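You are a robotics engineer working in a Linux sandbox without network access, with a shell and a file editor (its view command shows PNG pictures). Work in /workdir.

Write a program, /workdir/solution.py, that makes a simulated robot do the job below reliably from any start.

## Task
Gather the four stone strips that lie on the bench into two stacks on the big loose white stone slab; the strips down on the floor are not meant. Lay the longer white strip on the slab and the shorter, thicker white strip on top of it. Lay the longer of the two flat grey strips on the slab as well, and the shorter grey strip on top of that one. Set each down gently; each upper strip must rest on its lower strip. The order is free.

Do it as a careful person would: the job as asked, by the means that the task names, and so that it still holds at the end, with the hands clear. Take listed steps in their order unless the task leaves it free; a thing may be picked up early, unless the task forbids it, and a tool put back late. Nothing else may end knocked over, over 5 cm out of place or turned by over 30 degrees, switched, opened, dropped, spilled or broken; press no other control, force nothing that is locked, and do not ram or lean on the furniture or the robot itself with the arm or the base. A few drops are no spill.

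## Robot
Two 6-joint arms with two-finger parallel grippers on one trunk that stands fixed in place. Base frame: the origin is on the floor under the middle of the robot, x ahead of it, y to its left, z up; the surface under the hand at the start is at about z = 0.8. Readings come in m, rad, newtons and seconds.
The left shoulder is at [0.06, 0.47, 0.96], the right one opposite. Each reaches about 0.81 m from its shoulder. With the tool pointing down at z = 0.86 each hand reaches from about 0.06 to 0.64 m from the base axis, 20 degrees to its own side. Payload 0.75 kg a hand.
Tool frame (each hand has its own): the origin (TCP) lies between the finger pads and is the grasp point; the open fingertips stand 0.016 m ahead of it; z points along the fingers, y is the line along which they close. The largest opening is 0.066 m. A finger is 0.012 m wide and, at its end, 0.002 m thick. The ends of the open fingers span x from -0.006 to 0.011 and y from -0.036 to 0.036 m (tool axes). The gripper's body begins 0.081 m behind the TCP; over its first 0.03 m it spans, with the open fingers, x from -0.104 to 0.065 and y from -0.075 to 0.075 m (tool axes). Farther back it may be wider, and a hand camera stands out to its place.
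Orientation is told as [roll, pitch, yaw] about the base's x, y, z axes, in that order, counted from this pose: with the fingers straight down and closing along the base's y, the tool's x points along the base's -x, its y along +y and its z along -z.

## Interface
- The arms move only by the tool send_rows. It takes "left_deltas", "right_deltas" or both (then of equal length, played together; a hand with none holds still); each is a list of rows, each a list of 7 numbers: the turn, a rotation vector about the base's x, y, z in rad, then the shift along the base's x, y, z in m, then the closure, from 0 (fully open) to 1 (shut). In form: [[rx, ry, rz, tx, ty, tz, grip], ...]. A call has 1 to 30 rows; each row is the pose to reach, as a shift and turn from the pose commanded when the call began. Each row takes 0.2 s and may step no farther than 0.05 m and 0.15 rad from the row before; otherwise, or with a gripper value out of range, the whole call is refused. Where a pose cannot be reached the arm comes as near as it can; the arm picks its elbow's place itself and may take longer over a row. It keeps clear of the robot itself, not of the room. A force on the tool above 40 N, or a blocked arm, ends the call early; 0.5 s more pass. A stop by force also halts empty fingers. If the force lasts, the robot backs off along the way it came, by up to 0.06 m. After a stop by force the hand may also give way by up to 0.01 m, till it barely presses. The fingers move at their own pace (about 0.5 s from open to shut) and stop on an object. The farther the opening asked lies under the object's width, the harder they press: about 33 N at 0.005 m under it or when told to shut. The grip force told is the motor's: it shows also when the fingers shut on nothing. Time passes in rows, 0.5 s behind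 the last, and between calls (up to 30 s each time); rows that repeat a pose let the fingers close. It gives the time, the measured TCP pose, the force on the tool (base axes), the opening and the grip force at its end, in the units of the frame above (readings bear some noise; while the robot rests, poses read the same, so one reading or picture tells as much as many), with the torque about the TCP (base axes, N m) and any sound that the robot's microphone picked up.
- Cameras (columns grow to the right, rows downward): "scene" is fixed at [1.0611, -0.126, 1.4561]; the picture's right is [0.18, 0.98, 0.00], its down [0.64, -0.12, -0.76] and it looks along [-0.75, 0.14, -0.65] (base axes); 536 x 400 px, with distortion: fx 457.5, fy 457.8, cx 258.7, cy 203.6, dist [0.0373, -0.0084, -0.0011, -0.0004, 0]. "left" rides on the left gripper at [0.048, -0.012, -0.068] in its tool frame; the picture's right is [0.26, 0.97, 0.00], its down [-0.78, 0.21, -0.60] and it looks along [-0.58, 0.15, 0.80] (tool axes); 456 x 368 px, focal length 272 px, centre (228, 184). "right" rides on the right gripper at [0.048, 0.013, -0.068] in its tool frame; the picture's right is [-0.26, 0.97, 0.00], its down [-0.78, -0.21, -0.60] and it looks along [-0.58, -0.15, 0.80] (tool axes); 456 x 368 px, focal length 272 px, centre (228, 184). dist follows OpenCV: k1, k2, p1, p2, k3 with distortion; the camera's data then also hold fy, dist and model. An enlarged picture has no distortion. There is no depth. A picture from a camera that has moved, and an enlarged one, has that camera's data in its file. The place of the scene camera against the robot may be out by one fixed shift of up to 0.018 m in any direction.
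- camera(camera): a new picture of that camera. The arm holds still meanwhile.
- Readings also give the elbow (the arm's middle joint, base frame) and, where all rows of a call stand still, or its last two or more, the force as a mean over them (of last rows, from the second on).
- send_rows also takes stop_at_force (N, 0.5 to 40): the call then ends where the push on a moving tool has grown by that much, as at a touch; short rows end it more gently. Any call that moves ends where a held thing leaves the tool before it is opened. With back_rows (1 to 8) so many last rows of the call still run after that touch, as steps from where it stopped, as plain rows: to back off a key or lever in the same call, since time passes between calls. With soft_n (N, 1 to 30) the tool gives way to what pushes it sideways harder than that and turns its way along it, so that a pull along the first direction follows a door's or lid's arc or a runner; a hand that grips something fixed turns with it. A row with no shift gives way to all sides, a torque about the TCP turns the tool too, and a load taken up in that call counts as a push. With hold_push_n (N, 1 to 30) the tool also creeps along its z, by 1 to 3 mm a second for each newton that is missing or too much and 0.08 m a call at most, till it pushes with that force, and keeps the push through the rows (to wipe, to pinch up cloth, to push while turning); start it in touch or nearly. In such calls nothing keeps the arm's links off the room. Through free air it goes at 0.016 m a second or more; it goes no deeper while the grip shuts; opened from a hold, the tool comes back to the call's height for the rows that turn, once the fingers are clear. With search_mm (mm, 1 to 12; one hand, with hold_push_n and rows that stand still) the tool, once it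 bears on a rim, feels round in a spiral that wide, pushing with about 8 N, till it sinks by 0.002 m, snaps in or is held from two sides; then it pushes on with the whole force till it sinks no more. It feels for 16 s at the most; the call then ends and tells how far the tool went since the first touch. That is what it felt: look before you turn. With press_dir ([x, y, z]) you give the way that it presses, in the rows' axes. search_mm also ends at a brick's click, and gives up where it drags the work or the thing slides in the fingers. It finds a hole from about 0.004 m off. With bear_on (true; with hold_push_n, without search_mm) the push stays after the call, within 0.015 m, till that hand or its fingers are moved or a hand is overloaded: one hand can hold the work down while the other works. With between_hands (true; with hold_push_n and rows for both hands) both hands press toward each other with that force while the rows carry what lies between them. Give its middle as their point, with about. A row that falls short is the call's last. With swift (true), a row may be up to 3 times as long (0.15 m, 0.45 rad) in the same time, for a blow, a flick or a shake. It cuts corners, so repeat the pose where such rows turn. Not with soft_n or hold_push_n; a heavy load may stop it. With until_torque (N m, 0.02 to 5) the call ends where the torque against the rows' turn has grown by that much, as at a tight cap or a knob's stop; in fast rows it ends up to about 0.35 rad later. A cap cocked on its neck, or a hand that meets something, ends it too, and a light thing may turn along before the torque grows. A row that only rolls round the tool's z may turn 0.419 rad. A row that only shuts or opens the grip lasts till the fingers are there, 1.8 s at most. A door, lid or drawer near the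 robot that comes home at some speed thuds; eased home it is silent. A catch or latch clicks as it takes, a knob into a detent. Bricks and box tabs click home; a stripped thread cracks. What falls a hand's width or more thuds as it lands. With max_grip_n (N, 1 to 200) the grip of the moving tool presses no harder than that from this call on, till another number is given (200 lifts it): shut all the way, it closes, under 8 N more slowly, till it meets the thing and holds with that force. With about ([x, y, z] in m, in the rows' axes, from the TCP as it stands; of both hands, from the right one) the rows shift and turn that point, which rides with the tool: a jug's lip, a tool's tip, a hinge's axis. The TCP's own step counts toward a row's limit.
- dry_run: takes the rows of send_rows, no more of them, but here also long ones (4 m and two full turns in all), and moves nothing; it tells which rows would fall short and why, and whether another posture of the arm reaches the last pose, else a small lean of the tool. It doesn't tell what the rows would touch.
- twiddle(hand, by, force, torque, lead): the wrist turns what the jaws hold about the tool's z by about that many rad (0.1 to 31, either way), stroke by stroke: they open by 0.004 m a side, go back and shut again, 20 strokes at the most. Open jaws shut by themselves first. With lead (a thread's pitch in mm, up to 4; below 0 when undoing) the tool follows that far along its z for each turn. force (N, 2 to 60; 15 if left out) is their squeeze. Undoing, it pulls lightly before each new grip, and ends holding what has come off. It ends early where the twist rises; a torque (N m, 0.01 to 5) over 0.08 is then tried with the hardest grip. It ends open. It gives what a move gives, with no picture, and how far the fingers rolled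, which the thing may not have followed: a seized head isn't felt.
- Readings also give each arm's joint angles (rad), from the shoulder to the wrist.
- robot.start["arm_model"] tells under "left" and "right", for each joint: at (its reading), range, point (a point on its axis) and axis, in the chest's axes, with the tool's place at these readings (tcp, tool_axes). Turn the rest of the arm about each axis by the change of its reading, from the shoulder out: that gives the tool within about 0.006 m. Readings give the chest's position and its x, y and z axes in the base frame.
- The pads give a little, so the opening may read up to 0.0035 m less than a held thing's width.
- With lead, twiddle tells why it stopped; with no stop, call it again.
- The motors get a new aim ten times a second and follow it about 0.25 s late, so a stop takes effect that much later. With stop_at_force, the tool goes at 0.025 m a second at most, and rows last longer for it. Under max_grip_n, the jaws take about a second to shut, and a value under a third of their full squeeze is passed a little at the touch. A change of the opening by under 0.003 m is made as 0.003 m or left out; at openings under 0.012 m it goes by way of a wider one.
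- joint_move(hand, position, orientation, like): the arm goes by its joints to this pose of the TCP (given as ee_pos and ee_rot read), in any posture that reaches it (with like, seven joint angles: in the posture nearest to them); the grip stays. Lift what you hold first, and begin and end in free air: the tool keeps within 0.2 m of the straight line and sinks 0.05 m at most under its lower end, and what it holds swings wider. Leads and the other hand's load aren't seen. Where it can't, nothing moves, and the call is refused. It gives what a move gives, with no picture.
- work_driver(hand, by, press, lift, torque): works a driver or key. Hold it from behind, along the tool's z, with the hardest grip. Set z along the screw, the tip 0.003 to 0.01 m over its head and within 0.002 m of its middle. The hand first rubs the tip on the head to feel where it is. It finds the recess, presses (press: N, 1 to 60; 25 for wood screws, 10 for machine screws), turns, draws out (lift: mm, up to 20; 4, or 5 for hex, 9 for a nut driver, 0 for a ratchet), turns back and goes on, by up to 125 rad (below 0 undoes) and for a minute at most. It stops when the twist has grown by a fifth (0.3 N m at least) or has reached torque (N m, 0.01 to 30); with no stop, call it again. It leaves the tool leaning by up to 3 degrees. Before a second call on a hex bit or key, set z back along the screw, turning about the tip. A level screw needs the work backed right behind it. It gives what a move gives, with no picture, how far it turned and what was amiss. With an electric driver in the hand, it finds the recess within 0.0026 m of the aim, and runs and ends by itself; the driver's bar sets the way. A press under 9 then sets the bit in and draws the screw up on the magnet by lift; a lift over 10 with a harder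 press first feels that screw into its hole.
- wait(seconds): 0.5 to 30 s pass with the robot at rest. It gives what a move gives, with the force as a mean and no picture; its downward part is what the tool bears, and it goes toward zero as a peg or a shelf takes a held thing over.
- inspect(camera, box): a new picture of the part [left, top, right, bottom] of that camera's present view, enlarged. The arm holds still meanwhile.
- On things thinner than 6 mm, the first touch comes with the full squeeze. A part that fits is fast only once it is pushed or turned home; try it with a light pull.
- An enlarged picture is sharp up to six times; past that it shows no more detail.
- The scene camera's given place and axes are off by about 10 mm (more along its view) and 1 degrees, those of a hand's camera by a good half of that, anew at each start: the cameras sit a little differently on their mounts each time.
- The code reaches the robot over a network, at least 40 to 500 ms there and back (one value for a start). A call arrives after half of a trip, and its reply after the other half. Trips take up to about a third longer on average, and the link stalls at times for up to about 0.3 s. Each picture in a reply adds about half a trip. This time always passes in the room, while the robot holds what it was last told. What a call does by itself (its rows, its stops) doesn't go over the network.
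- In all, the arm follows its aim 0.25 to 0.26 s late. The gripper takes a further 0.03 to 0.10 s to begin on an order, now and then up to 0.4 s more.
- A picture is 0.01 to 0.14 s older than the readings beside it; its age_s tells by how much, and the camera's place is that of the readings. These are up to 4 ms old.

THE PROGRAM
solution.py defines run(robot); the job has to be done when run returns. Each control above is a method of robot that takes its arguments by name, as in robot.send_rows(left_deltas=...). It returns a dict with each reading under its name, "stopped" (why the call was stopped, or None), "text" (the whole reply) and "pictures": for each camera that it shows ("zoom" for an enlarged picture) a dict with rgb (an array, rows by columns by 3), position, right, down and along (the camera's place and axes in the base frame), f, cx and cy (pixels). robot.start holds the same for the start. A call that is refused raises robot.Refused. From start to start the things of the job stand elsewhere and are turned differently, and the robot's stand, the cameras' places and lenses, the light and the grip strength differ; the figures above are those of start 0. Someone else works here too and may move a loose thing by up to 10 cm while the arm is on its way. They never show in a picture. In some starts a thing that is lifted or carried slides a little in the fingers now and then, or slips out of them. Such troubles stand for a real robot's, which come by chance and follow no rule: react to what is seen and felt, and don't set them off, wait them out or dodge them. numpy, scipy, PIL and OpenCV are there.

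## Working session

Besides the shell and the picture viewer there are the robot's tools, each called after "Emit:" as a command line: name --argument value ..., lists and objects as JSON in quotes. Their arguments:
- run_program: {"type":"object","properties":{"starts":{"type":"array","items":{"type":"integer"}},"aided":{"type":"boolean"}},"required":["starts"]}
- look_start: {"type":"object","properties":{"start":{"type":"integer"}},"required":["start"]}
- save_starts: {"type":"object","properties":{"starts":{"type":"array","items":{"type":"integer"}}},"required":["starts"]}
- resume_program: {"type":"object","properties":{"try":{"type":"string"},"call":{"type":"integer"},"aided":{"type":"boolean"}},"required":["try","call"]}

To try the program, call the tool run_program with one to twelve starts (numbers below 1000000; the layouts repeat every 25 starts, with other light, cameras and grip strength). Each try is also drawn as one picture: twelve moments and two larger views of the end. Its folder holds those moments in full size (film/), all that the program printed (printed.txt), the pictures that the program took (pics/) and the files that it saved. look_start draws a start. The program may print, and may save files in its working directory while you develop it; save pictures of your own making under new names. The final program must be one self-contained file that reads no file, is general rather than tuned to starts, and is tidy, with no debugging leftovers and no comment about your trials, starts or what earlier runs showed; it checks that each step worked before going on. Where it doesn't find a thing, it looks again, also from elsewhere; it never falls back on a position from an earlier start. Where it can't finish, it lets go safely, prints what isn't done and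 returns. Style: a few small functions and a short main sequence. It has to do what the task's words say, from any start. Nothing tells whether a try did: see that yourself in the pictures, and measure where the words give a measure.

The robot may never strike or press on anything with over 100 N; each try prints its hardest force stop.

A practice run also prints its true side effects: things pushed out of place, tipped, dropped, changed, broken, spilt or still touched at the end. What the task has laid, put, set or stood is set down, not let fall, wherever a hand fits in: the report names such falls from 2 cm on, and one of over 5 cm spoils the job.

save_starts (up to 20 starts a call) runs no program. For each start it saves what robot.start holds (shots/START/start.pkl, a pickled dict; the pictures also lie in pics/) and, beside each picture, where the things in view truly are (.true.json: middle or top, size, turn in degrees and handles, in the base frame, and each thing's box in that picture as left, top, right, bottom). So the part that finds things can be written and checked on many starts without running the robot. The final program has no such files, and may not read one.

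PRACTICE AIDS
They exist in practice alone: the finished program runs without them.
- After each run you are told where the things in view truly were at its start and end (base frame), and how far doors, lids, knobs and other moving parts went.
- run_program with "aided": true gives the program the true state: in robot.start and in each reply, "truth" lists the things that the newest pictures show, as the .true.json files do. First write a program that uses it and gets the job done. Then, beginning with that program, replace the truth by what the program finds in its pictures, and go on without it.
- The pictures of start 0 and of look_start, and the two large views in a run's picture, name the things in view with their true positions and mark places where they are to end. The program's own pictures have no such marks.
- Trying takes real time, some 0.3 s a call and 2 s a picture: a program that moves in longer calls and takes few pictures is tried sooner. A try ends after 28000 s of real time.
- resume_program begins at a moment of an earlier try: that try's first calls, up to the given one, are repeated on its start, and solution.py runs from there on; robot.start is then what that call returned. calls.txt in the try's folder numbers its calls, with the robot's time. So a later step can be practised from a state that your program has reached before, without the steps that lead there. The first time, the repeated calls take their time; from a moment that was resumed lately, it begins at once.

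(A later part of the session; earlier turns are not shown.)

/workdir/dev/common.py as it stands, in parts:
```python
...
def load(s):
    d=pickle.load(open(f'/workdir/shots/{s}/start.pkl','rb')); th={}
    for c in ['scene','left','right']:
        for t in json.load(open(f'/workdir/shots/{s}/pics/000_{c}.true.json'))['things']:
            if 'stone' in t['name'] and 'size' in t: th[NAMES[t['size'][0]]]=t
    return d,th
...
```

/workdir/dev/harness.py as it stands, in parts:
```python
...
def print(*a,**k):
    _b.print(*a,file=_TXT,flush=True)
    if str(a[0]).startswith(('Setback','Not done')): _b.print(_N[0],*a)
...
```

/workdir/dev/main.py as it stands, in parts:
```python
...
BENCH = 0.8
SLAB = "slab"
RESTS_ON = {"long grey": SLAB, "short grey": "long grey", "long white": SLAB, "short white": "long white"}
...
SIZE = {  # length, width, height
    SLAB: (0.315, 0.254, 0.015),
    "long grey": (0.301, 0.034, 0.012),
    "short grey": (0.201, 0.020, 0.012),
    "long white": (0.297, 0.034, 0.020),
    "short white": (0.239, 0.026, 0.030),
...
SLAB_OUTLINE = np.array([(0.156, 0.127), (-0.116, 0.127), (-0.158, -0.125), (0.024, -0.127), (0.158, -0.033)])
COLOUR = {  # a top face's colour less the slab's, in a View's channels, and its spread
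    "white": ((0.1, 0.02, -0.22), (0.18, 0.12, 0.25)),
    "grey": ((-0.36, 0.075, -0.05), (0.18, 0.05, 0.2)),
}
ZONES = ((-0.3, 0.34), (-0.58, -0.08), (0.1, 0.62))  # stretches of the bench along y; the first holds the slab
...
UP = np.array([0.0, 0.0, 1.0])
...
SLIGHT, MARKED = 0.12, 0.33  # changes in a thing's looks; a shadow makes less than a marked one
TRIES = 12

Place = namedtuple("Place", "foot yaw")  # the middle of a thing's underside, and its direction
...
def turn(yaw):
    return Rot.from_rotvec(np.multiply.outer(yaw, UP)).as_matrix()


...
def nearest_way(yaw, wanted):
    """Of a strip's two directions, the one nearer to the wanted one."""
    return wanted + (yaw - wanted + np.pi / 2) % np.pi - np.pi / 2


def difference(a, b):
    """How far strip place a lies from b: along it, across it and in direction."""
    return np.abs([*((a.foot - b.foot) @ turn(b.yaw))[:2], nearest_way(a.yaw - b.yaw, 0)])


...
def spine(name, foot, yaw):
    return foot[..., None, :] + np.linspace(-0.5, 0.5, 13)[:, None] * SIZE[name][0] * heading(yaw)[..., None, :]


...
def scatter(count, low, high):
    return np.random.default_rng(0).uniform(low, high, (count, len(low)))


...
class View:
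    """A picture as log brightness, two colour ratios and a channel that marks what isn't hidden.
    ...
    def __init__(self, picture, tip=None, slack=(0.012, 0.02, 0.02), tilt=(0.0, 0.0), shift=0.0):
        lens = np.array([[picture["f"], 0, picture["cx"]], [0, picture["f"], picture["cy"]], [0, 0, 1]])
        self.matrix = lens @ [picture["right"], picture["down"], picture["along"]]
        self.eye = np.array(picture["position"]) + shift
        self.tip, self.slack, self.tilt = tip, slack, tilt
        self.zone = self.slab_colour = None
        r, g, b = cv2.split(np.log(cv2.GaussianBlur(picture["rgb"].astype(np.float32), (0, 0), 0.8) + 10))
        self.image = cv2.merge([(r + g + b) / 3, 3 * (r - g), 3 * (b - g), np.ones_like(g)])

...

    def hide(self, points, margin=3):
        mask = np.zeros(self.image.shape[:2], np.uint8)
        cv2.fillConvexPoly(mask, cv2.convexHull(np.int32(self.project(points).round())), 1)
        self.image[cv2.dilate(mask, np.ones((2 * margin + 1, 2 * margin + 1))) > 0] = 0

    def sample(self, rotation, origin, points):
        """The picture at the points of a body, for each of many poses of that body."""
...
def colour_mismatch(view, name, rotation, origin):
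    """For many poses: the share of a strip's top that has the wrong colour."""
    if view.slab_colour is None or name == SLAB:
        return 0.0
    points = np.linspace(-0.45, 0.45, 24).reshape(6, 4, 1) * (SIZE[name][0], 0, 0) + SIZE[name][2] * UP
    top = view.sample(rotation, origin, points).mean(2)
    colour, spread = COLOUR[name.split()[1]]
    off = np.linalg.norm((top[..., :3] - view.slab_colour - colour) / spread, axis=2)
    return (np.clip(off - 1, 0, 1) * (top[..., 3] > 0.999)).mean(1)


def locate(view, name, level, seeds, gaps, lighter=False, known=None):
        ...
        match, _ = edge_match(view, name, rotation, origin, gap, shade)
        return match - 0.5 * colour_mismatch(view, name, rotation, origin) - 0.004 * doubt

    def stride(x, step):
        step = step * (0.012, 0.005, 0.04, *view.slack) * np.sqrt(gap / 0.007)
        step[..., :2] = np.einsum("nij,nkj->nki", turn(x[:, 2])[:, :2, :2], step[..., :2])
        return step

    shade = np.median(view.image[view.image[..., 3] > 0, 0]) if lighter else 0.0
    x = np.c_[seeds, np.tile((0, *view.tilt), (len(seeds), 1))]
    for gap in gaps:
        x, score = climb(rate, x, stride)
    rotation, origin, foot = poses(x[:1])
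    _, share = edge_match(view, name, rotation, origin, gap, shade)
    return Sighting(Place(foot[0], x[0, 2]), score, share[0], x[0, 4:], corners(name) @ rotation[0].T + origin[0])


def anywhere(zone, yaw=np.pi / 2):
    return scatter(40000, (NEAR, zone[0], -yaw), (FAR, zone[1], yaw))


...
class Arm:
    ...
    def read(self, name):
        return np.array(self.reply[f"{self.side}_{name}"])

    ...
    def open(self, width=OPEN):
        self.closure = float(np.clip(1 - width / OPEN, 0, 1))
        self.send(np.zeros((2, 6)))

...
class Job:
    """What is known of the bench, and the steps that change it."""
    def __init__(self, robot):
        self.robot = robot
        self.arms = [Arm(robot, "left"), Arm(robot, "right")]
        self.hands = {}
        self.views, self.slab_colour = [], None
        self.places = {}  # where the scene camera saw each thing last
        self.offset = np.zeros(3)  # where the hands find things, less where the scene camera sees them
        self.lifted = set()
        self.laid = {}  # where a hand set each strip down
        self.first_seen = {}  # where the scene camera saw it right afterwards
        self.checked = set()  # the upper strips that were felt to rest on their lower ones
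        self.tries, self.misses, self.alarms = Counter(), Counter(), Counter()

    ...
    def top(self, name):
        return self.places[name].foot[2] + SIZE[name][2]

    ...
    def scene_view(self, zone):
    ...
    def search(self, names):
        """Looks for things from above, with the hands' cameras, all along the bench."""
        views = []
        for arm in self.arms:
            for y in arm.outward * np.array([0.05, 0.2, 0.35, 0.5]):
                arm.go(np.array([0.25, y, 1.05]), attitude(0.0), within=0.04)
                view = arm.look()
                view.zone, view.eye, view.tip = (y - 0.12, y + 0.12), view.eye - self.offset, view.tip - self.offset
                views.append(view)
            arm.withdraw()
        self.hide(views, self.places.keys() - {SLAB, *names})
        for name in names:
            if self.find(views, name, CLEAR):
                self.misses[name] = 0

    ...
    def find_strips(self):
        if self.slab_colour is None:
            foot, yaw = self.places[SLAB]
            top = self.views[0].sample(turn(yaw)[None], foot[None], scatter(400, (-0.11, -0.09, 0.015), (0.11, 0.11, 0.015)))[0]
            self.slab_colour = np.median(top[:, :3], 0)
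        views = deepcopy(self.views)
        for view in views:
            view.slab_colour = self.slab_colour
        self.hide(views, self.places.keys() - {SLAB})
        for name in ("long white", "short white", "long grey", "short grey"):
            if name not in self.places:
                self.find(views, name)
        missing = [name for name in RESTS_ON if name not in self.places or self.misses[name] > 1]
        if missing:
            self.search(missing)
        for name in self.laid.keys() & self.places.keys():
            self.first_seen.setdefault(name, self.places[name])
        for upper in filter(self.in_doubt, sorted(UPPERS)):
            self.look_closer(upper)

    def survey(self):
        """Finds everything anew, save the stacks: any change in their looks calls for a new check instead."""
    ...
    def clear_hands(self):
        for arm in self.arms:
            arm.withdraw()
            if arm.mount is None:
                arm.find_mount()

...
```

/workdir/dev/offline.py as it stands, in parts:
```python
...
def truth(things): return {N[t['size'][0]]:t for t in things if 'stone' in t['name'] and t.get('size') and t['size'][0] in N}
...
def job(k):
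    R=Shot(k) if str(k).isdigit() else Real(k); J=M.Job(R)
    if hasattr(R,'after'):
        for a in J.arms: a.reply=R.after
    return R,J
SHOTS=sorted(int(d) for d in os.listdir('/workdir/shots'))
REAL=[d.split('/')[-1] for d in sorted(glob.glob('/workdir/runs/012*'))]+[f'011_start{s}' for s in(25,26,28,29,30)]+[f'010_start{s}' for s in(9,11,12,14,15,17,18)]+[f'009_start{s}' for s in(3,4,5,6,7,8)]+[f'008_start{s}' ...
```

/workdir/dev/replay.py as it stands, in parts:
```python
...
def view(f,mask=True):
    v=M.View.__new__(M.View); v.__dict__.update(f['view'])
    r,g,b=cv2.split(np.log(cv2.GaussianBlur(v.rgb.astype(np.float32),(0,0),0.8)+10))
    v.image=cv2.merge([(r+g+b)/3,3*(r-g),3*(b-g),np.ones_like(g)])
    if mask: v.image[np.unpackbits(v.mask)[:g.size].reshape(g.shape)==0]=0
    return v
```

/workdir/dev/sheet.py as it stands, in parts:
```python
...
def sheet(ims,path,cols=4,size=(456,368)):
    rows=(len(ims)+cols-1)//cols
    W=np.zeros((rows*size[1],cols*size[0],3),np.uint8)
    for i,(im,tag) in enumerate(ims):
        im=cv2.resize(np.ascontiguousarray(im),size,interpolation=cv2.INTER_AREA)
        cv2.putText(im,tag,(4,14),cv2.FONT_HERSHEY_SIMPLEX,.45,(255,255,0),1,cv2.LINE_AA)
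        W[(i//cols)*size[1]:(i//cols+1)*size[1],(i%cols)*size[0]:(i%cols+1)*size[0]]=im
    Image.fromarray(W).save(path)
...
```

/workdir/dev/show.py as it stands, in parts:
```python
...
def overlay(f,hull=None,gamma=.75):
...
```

View /tmp/a.png

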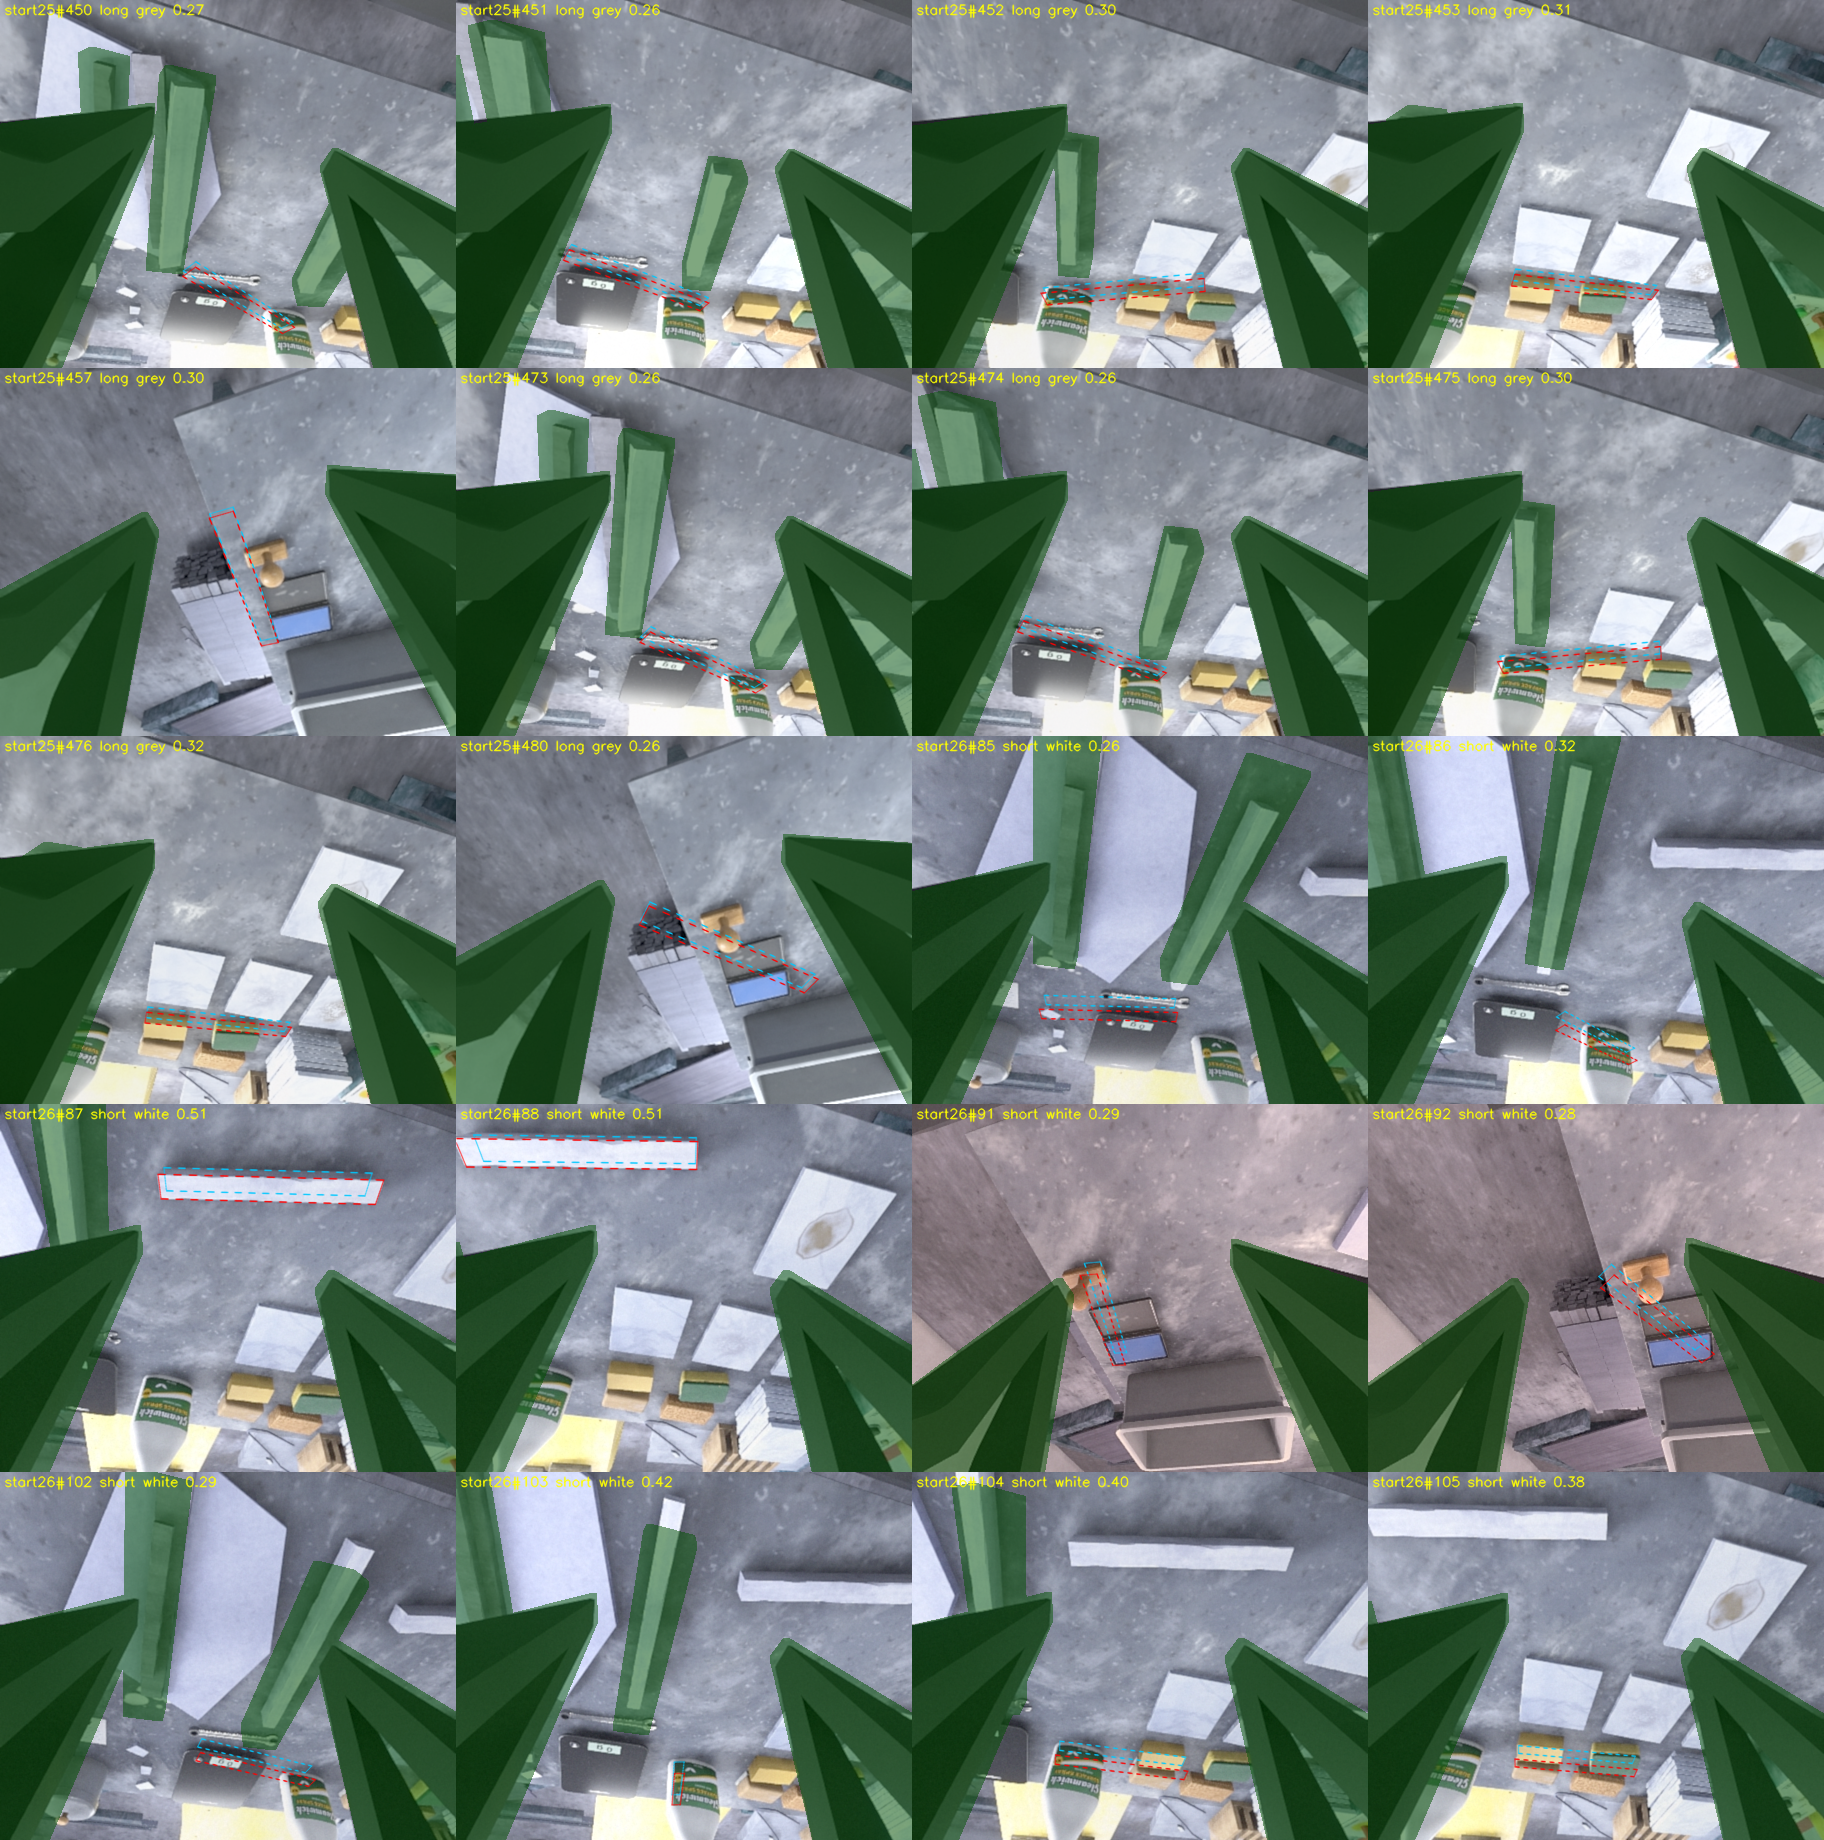

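```bash
cd /workdir/dev; cat > t11.py <<'E'
from offline import *
from main import *
np.set_printoptions(precision=2)
D=pickle.load(open('colours.pkl','rb')); R_={}
def bench(v):
    c=v.sample(np.eye(3)[None],np.zeros((1,3)),scatter(600,(.3,v.zone[0],.8),(.6,v.zone[1],.8)))[0]; c=c[c[:,3]>.999,:3]
    return np.median(c,0)
for k,d in D.items():
    R,J=job(k); views=[J.scene_view(z) for z in ZONES]
    for n in RESTS_ON:
        if n not in d or d[n]['col'][0]-d['slab']['col'][0]<-.6: continue
        foot,yaw=d[n]['place']
        for v in views:
            if not v.zone[0]<foot[1]<v.zone[1]: continue
            pts=np.linspace(-.45,.45,24).reshape(6,4,1)*(SIZE[n][0],0,0)+SIZE[n][2]*UP
            c=v.sample(turn(yaw)[None],foot[None],pts)[0].mean(1); c=c[c[:,3]>.999,:3]
            for q,ref in(('bench',bench(v)),('whole',np.median(v.image[v.image[...,3]>0,:3],0)),('slab',d['slab']['col'])): R_.setdefault((n.split()[1],q),[]).extend(c-ref)
for key,A in R_.items():
    print(key,len(A))
    for q in(.3,2,10,50,90,98,99.7): print('  ',q,np.percentile(A,q,0))
E
export OMP_NUM_THREADS=1 OPENBLAS_NUM_THREADS=1; time python t11.py
```

```text
('grey', 'bench') 2513
   0.3 [-0.22  0.04 -0.06]
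   2 [-0.15  0.05 -0.04]
   10 [-0.05  0.06 -0.02]
   50 [0.15 0.08 0.02]
   90 [0.31 0.09 0.07]
   98 [0.37 0.1  0.11]
   99.7 [0.42 0.11 0.14]
('grey', 'whole') 2513
   0.3 [-0.06  0.03 -0.03]
   2 [-0.    0.04 -0.01]
   10 [0.09 0.05 0.01]
   50 [0.22 0.07 0.04]
   90 [0.32 0.09 0.09]
   98 [0.38 0.1  0.12]
   99.7 [0.55 0.11 0.15]
('grey', 'slab') 2513
   0.3 [-0.6   0.02 -0.18]
   2 [-0.55  0.04 -0.17]
   10 [-0.48  0.06 -0.15]
   50 [-0.37  0.07 -0.09]
   90 [-0.28  0.09  0.06]
   98 [-0.24  0.1   0.22]
   99.7 [-0.2   0.11  0.42]
('white', 'bench') 2529
   0.3 [ 0.22 -0.06 -0.51]
   2 [ 0.3  -0.01 -0.42]
   10 [ 0.37  0.02 -0.28]
   50 [ 0.46  0.05 -0.09]
   90 [0.55 0.09 0.01]
   98 [0.6  0.15 0.05]
   99.7 [0.72 0.26 0.09]
('white', 'whole') 2529
   0.3 [ 0.34 -0.06 -0.47]
   2 [ 0.38 -0.02 -0.39]
   10 [ 0.44  0.02 -0.26]
   50 [ 0.55  0.04 -0.07]
   90 [0.69 0.08 0.03]
   98 [0.84 0.14 0.06]
   99.7 [1.27 0.26 0.09]
('white', 'slab') 2529
   0.3 [-0.13 -0.06 -0.46]
   2 [-0.02 -0.   -0.39]
   10 [ 0.02  0.02 -0.31]
   50 [ 0.07  0.04 -0.19]
   90 [ 0.14  0.07 -0.13]
   98 [ 0.18  0.13 -0.07]
   99.7 [ 0.22  0.25 -0.01]
real	0m12.158s
user	0m11.783s
sys	0m0.597s
```

```bash
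cd /workdir/dev; python - <<'E'
s=open('main.py').read()
def rep(a,b):
    global s
    assert s.count(a)==1,(s.count(a),a); s=s.replace(a,b)
rep('''COLOUR = {  # a top face's colour less the slab's, in a View's channels, and its spread
    "white": ((0.1, 0.02, -0.22), (0.18, 0.12, 0.25)),
    "grey": ((-0.36, 0.075, -0.05), (0.18, 0.05, 0.2)),
}''','''COLOUR = {  # a top face's colour less a View's white, and its spread
    "white": ((0.07, 0.07, -0.15), (0.22, 0.2, 0.35)),
    "grey": ((-0.37, 0.07, 0.05), (0.2, 0.05, 0.12)),
}''')
rep('self.zone = self.slab_colour = None','self.zone = self.white = None')
rep('''    def hide(self, points, margin=3):
        mask''','''    def median(self):
        return np.median(self.image[self.image[..., 3] > 0, :3], 0)

    def hide(self, points, margin=3):
        mask''')
rep('''    if view.slab_colour is None or name == SLAB:''','''    if view.white is None or name == SLAB:''')
rep('''    off = np.linalg.norm((top[..., :3] - view.slab_colour - colour) / spread, axis=2)
    return (np.clip(off - 1, 0, 1) * (top[..., 3] > 0.999)).mean(1)''','''    off = np.linalg.norm((top[..., :3] - view.white - colour) / spread, axis=2)
    return np.where(top[..., 3] > 0.999, np.clip(off - 1, 0, 1), HID).mean(1)''')
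rep('TRIES = 12','TRIES = 12\nHID=0.15')
rep('shade = np.median(view.image[view.image[..., 3] > 0, 0]) if lighter else 0.0','shade = view.median()[0] if lighter else 0.0')
rep('self.views, self.slab_colour = [], None','self.views, self.brightness = [], None')
rep('''                view.zone, view.eye, view.tip = (y - 0.12, y + 0.12), view.eye - self.offset, view.tip - self.offset
''','''                view.zone, view.eye, view.tip = (y - 0.12, y + 0.12), view.eye - self.offset, view.tip - self.offset
                view.white = view.median() + (0.57, 0, 0)
''')
rep('''        if self.slab_colour is None:
''','''        if self.brightness is None:
''')
rep('self.slab_colour = np.median(top[:, :3], 0)','self.brightness = np.median(top[:, 0])')
rep('view.slab_colour = self.slab_colour','view.white = np.r_[self.brightness, view.median()[1:]]')
open('main.py','w').write(s)
E
cat > t14.py <<'E'
# first survey on all saved sets: true scores and best false scores
from offline import *
from main import *
import main as M,sys
from multiprocessing import Pool
cv2.setNumThreads(1)
def one(k):
    R,J=job(k); rec=[]; loc=M.locate
    def l(view,name,*a,**kw):
        r=loc(view,name,*a,**kw); rec.append((name,r,view)); return r
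    M.locate=l; J.search=lambda names:None
    try:
        J.survey(); out={}
        if SLAB not in J.places: return k,None
        t=R.truth['slab']; off=J.places[SLAB].foot-(*t['centre'][:2],.8)
        views=[v for n,r,v in rec[1:4]]
        for n in RESTS_ON:
            best=max((r for m,r,v in rec if m==n),key=lambda r:r.score); t=R.truth.get(n)
            d=difference(best.place,Place(np.append(t['centre'][:2],.8)+off,np.radians(t['yaw']))) if t else np.full(3,np.nan)
            out[n]=dict(score=best.score,share=best.share,d=d)
        for n in RESTS_ON:
            f=max((loc(v,n,BENCH,anywhere(v.zone),(.007,.003)) for v in views),key=lambda r:r.score); out[n]['false']=f.score; out[n]['fplace']=tuple(f.place)
        return k,out
    finally: M.locate=loc
if __name__=='__main__':
    with Pool(2) as p: D=dict(p.map(one,REAL+SHOTS,1))
    pickle.dump(D,open('t14.pkl','wb'))
E
cat > t15.py <<'E'
import pickle,numpy as np
np.set_printoptions(suppress=True,linewidth=220,precision=3)
D=pickle.load(open('t14.pkl','rb')); print('no slab',[k for k,d in D.items() if d is None]); D={k:d for k,d in D.items() if d}
for n in ['long white','short white','long grey','short grey']:
    bad=[(k,round(float(d[n]['score']),2),d[n]['d']) for k,d in D.items() if not (d[n]['d']<(.03,.025,.12)).all()]
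    good={k:d[n] for k,d in D.items() if (d[n]['d']<(.03,.025,.12)).all()}
    print(n,'bad',bad); print('  lowest true',[(k,round(float(g['score']),2),round(float(g['share']),2)) for k,g in sorted(good.items(),key=lambda x:x[1]['score'])[:8]])
    print('  highest false',[(k,round(float(g['false']),2),g['fplace'][0][:2].round(2).tolist()) for k,g in sorted(good.items(),key=lambda x:-x[1]['false'])[:8]])
E
export OMP_NUM_THREADS=1 OPENBLAS_NUM_THREADS=1; time python t14.py; python t15.py
```

```text
Still running in the background as job /tmp/bash_jobs.1000/9aa1606a13bb (pid 6273).
```

```bash
cat /tmp/bash_jobs.1000/9aa1606a13bb/stdout /tmp/bash_jobs.1000/9aa1606a13bb/stderr
```

```text
no slab [63, 86]
long white bad [(59, 0.36, array([0.102, 0.003, 0.033]))]
  lowest true [(67, 0.32, 0.75), (4, 0.34, 0.79), (100, 0.37, 0.81), (131, 0.39, 0.83), (104, 0.4, 0.85), (107, 0.4, 0.87), (134, 0.42, 1.0), (111, 0.42, 0.99)]
  highest false [(128, 0.29, [0.67, 0.42]), (11, 0.29, [0.66, 0.27]), (56, 0.28, [0.65, 0.53]), (138, 0.27, [0.59, 0.52]), (13, 0.27, [0.6, -0.44]), (0, 0.25, [0.63, 0.43]), (55, 0.25, [0.7, 0.14]), ('012_start27', 0.24, [0.36, -0.11])]
short white bad [(69, 0.12, array([0.617, 0.35 , 0.074])), (111, 0.31, array([0.716, 0.137, 0.315])), (144, 0.2, array([0.615, 0.355, 0.042]))]
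  lowest true [(59, 0.27, 0.79), ('011_start26', 0.31, 0.96), (126, 0.32, 0.88), (131, 0.34, 0.79), (60, 0.35, 0.81), (4, 0.36, 0.83), (82, 0.36, 1.0), (67, 0.38, 0.83)]
  highest false [(11, 0.32, [0.66, 0.27]), (13, 0.31, [0.6, -0.43]), (101, 0.28, [0.62, -0.35]), (138, 0.28, [0.65, 0.48]), (114, 0.26, [0.64, 0.03]), (79, 0.26, [0.62, 0.31]), (55, 0.26, [0.69, 0.16]), (52, 0.25, [0.63, 0.51])]
long grey bad []
  lowest true [(110, 0.29, 1.0), (64, 0.3, 1.0), ('012_start34', 0.3, 0.79), (85, 0.31, 1.0), (3, 0.32, 0.8), (5, 0.32, 1.0), (1, 0.32, 1.0), (142, 0.32, 1.0)]
  highest false [(137, 0.29, [0.23, -0.38]), (3, 0.28, [0.25, -0.4]), (58, 0.28, [0.25, -0.45]), (15, 0.28, [0.24, -0.39]), (112, 0.27, [0.21, -0.28]), (67, 0.27, [0.23, -0.23]), (125, 0.26, [0.24, 0.29]), ('010_start15', 0.25, [0.24, -0.39])]
short grey bad [(55, 0.21, array([0.61 , 0.611, 1.14 ])), (84, 0.23, array([0.241, 0.466, 1.32 ]))]
  lowest true [(17, 0.17, 0.57), (50, 0.17, 0.79), (59, 0.18, 0.67), (51, 0.23, 0.67), (110, 0.23, 1.0), (66, 0.24, 1.0), (16, 0.29, 1.0), (10, 0.29, 0.99)]
  highest false [('012_start34', 0.29, [0.24, 0.06]), ('012_start27', 0.27, [0.21, -0.15]), (112, 0.26, [0.21, 0.11]), (125, 0.25, [0.23, 0.24]), (58, 0.25, [0.24, -0.38]), (137, 0.25, [0.22, -0.23]), (67, 0.24, [0.23, -0.19]), (116, 0.24, [0.61, -0.55])]

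real	12m11.080s
user	23m58.508s
sys	0m1.756s
```

```bash
cd /workdir/dev; cat sheet.py; cat > t16.py <<'E'
# t16.py k:name[:f] ... shows the chosen fit (or best false one)
from offline import *
from main import *
import main as M,sys
from sheet import sheet
from show import overlay
from multiprocessing import Pool
cv2.setNumThreads(1)
vi=View.__init__
def init(s,p,*a,**k): vi(s,p,*a,**k); s.rgb=p['rgb']
View.__init__=init
def one(a):
    k,n,*f=a.split(':'); n={'s':'slab','lw':'long white','sw':'short white','lg':'long grey','sg':'short grey'}[n]
    R,J=job(k); rec=[]; loc=M.locate
    def l(view,name,*a,**kw):
        r=loc(view,name,*a,**kw); rec.append((name,r,view,np.packbits(view.image[...,3]>0))); return r
    M.locate=l; J.search=lambda names:None
    try:
        J.survey()
        if f:
            views=[x[2] for x in rec[1:4]]; rec.clear()
            for v in views: l(v,n,BENCH,anywhere(v.zone),(.007,.003))
    finally: M.locate=loc
    _,r,v,m=max((x for x in rec if x[0]==n),key=lambda x:x[1].score)
    return overlay(dict(view=dict(v.__dict__,mask=m),hull=r.hull,parts=[n])),f"{a} {r.score:.2f}/{r.share:.2f} true {np.round(R.truth[n]['centre'][:2],2) if n in R.truth else None}"
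if __name__=='__main__':
    with Pool(2) as p: sheet(p.map(one,sys.argv[1:],1),'/tmp/a.png',4)
E
export OMP_NUM_THREADS=1 OPENBLAS_NUM_THREADS=1; time python t16.py 63:s 86:s 59:lw 69:sw 111:sw 144:sw 55:sg 84:sg 17:sg 50:sg 11:sw:f 13:sw:f 137:lg:f 012_start34:sg:f 012_start27:sg:f 010_start15:lg:f
```

```text
import pickle,sys,cv2,numpy as np
from PIL import Image
def sheet(ims,path,cols=4,size=(456,368)):
    rows=(len(ims)+cols-1)//cols
    W=np.zeros((rows*size[1],cols*size[0],3),np.uint8)
    for i,(im,tag) in enumerate(ims):
        im=cv2.resize(np.ascontiguousarray(im),size,interpolation=cv2.INTER_AREA)
        cv2.putText(im,tag,(4,14),cv2.FONT_HERSHEY_SIMPLEX,.45,(255,255,0),1,cv2.LINE_AA)
        W[(i//cols)*size[1]:(i//cols+1)*size[1],(i%cols)*size[0]:(i%cols+1)*size[0]]=im
    Image.fromarray(W).save(path)
if __name__=='__main__':
    L=pickle.load(open(f'../runs/{sys.argv[1]}/log.pkl','rb'))
    ims=[(p['rgb'],e[1]+' '+c) for e in L for c,p in e[3].get('pictures',{}).items() if sys.argv[2] in e[1]]
    sheet(ims,sys.argv[3])
real	0m43.189s
user	1m22.686s
sys	0m0.477s
```

View /tmp/a.png

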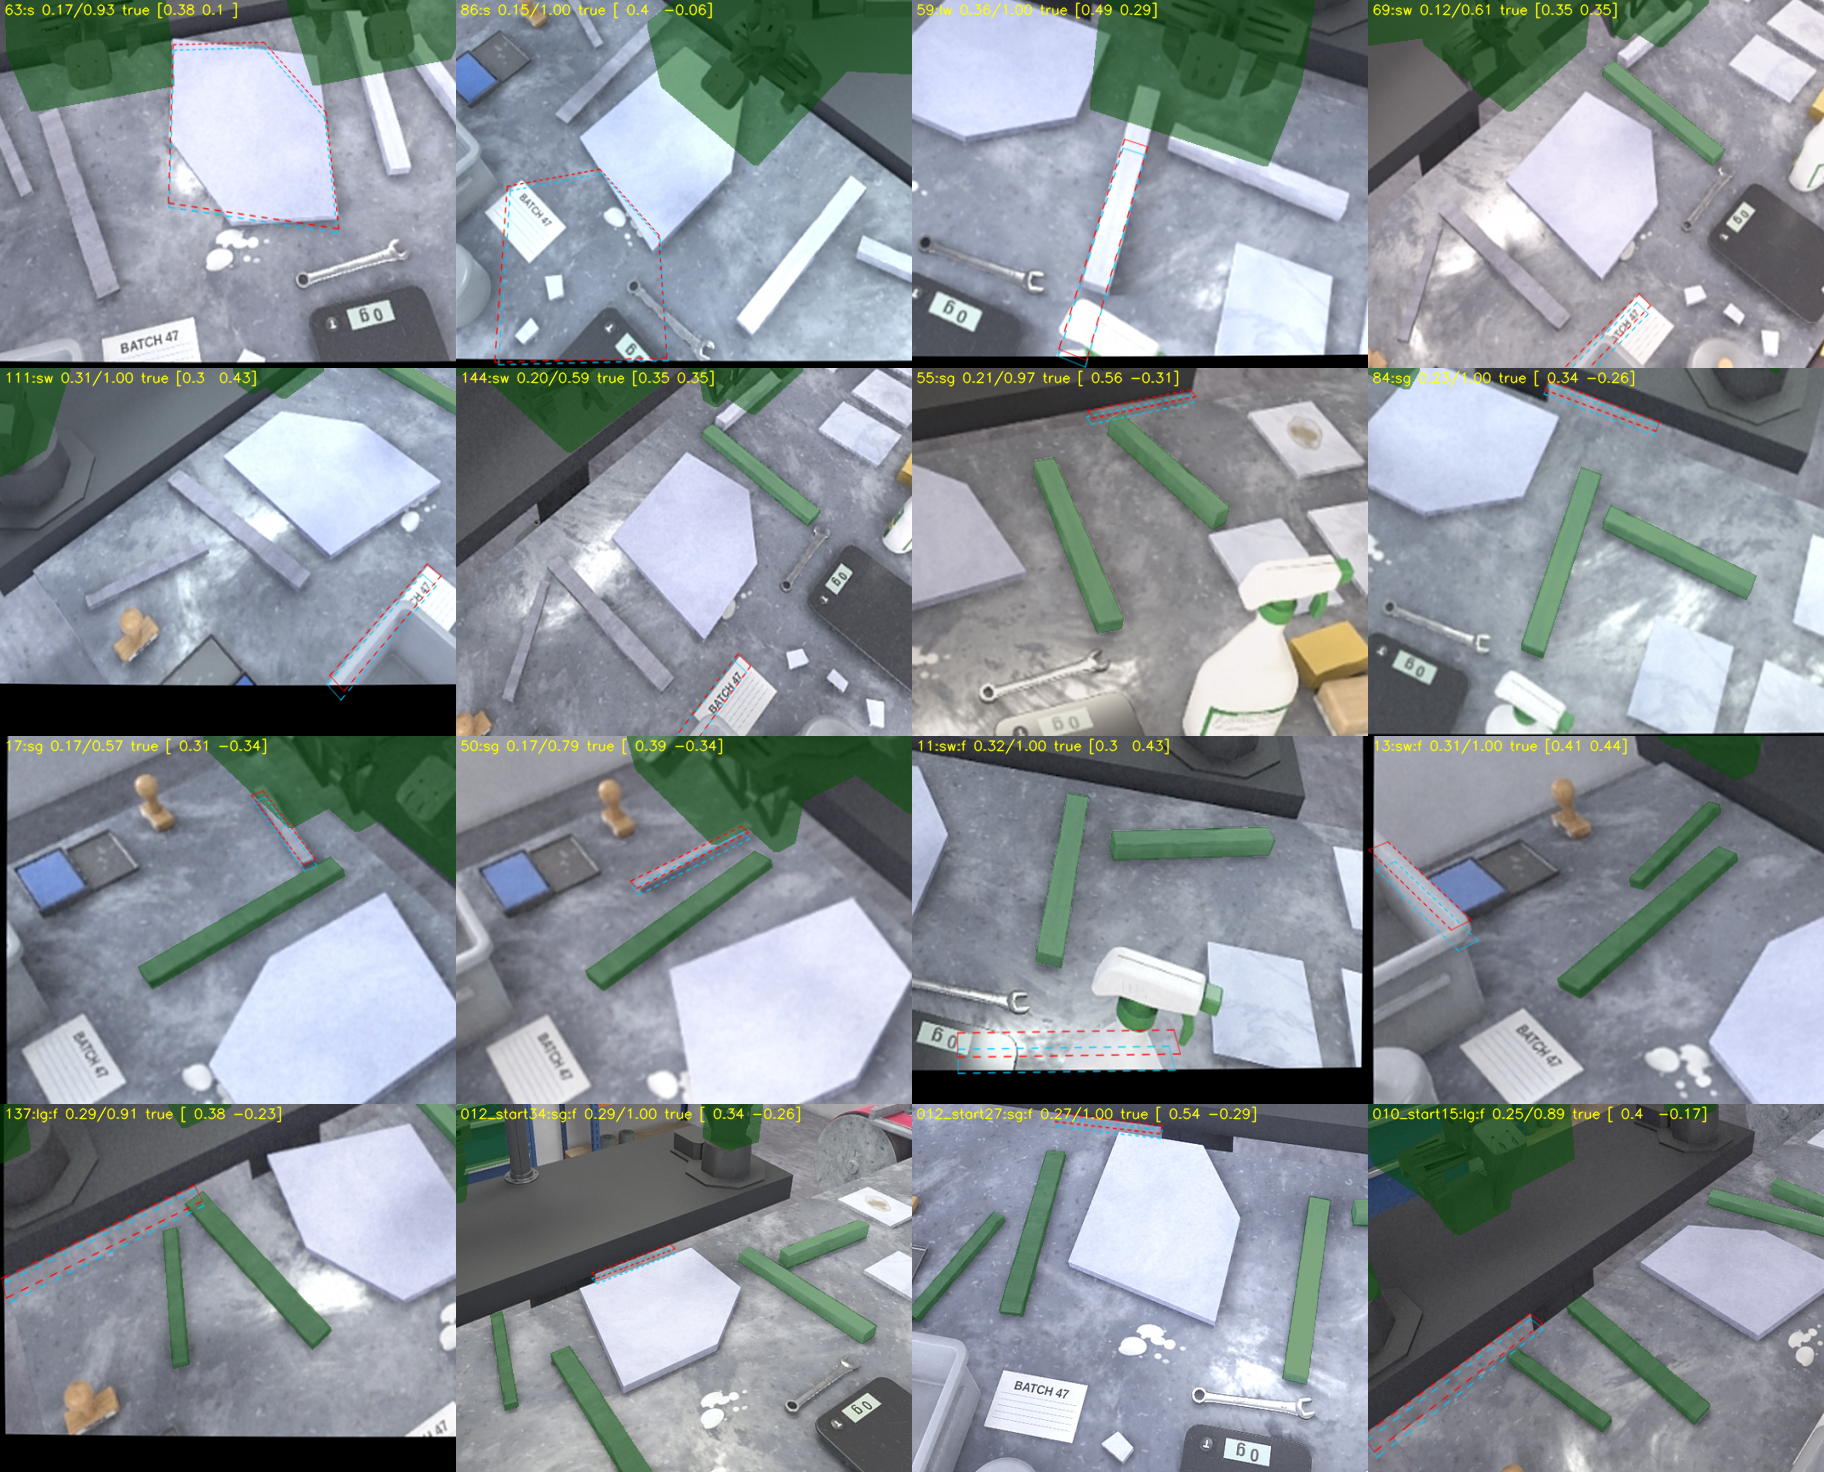

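```bash
cd /workdir/dev; cat collect.py; python - <<'E'
import pickle,numpy as np
from main import *
np.set_printoptions(suppress=True,linewidth=220,precision=3)
D=pickle.load(open('colours.pkl','rb'))
for n in SIZE:
    P=[d[n]['place'] for d in D.values() if n in d]; A=np.array([[*p[0][:2],*np.sort(spine(n,np.array(p[0]),np.array(p[1]))[[0,-1],0]),*np.sort(spine(n,np.array(p[0]),np.array(p[1]))[[0,-1],1]),np.degrees(nearest_way(p[1],0))] for p in P])
    print(n,'x y xmin xmax ymin ymax yaw'); [print('  ',q,np.percentile(A,q,0)) for q in(0,3,50,97,100)]
E
```

```text
# ---- practice only: collects the first survey's pictures
import pickle
def run(robot):
    out=[]
    class R:
        start=robot.start; Refused=robot.Refused
        def __getattr__(s,n):
            def f(**kw):
                r=getattr(robot,n)(**kw); out.append((n,kw,r)); return r
            return f
    job=Job(R())
    for arm in job.arms: arm.withdraw()
    views=[job.scene_view(z) for z in ZONES]
    pickle.dump((robot.start,out),open('survey.pkl','wb'))
slab x y xmin xmax ymin ymax yaw
   0 [  0.311  -0.094   0.187   0.332  -0.206  -0.091 -84.938]
   3 [  0.342  -0.081   0.196   0.37   -0.164  -0.077 -83.23 ]
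   50 [ 0.409  0.018  0.275  0.559 -0.035  0.058 -1.962]
   97 [ 0.49   0.115  0.444  0.637  0.108  0.209 86.821]
   100 [ 0.521  0.132  0.479  0.674  0.126  0.237 89.466]
long grey x y xmin xmax ymin ymax yaw
   0 [  0.326  -0.302   0.176   0.477  -0.313  -0.294 -11.838]
   3 [  0.361  -0.287   0.211   0.511  -0.299  -0.276 -10.518]
   50 [ 0.45  -0.213  0.3    0.601 -0.222 -0.198  3.661]
   97 [ 0.57  -0.154  0.42   0.721 -0.161 -0.136 13.285]
   100 [ 0.605 -0.137  0.455  0.755 -0.139 -0.126 14.134]
short grey x y xmin xmax ymin ymax yaw
   0 [  0.288  -0.454   0.192   0.307  -0.548  -0.398 -81.428]
   3 [  0.291  -0.445   0.203   0.337  -0.514  -0.373 -79.278]
   50 [ 0.386 -0.323  0.306  0.466 -0.364 -0.289  0.458]
   97 [ 0.568 -0.242  0.475  0.661 -0.244 -0.209 79.81 ]
   100 [ 0.594 -0.232  0.501  0.687 -0.234 -0.182 80.884]
long white x y xmin xmax ymin ymax yaw
   0 [  0.321   0.125   0.173   0.469   0.12    0.13  -17.917]
   3 [  0.336   0.155   0.188   0.484   0.151   0.16  -16.573]
   50 [ 0.434  0.255  0.286  0.581  0.247  0.262 -2.318]
   97 [ 0.532  0.342  0.384  0.679  0.329  0.365 13.758]
   100 [ 0.549  0.359  0.401  0.697  0.345  0.376 15.086]
short white x y xmin xmax ymin ymax yaw
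   0 [  0.231   0.282   0.191   0.256   0.202   0.298 -89.104]
   3 [  0.29    0.291   0.227   0.316   0.252   0.316 -86.826]
   50 [ 0.389  0.422  0.299  0.488  0.338  0.476 -5.377]
   97 [ 0.535  0.495  0.484  0.654  0.431  0.6   88.915]
   100 [ 0.569  0.526  0.498  0.685  0.437  0.645 89.862]
```

```bash
cd /workdir/dev; cat > collect2.py <<'E'

# ---- practice only: collects the first survey's and a search's pictures
import pickle
def run(robot):
    out=[]
    class R:
        start=robot.start; Refused=robot.Refused
        def __getattr__(s,n):
            def f(**kw):
                r=getattr(robot,n)(**kw); out.append((n,kw,r)); return r
            return f
    job=Job(R()); job.clear_hands()
    views=[job.scene_view(z) for z in ZONES]
    job.search([])
    pickle.dump((robot.start,out),open('survey.pkl','wb'))
E
cat main.py collect2.py > ../solution.py
```

```text
(no output)
```

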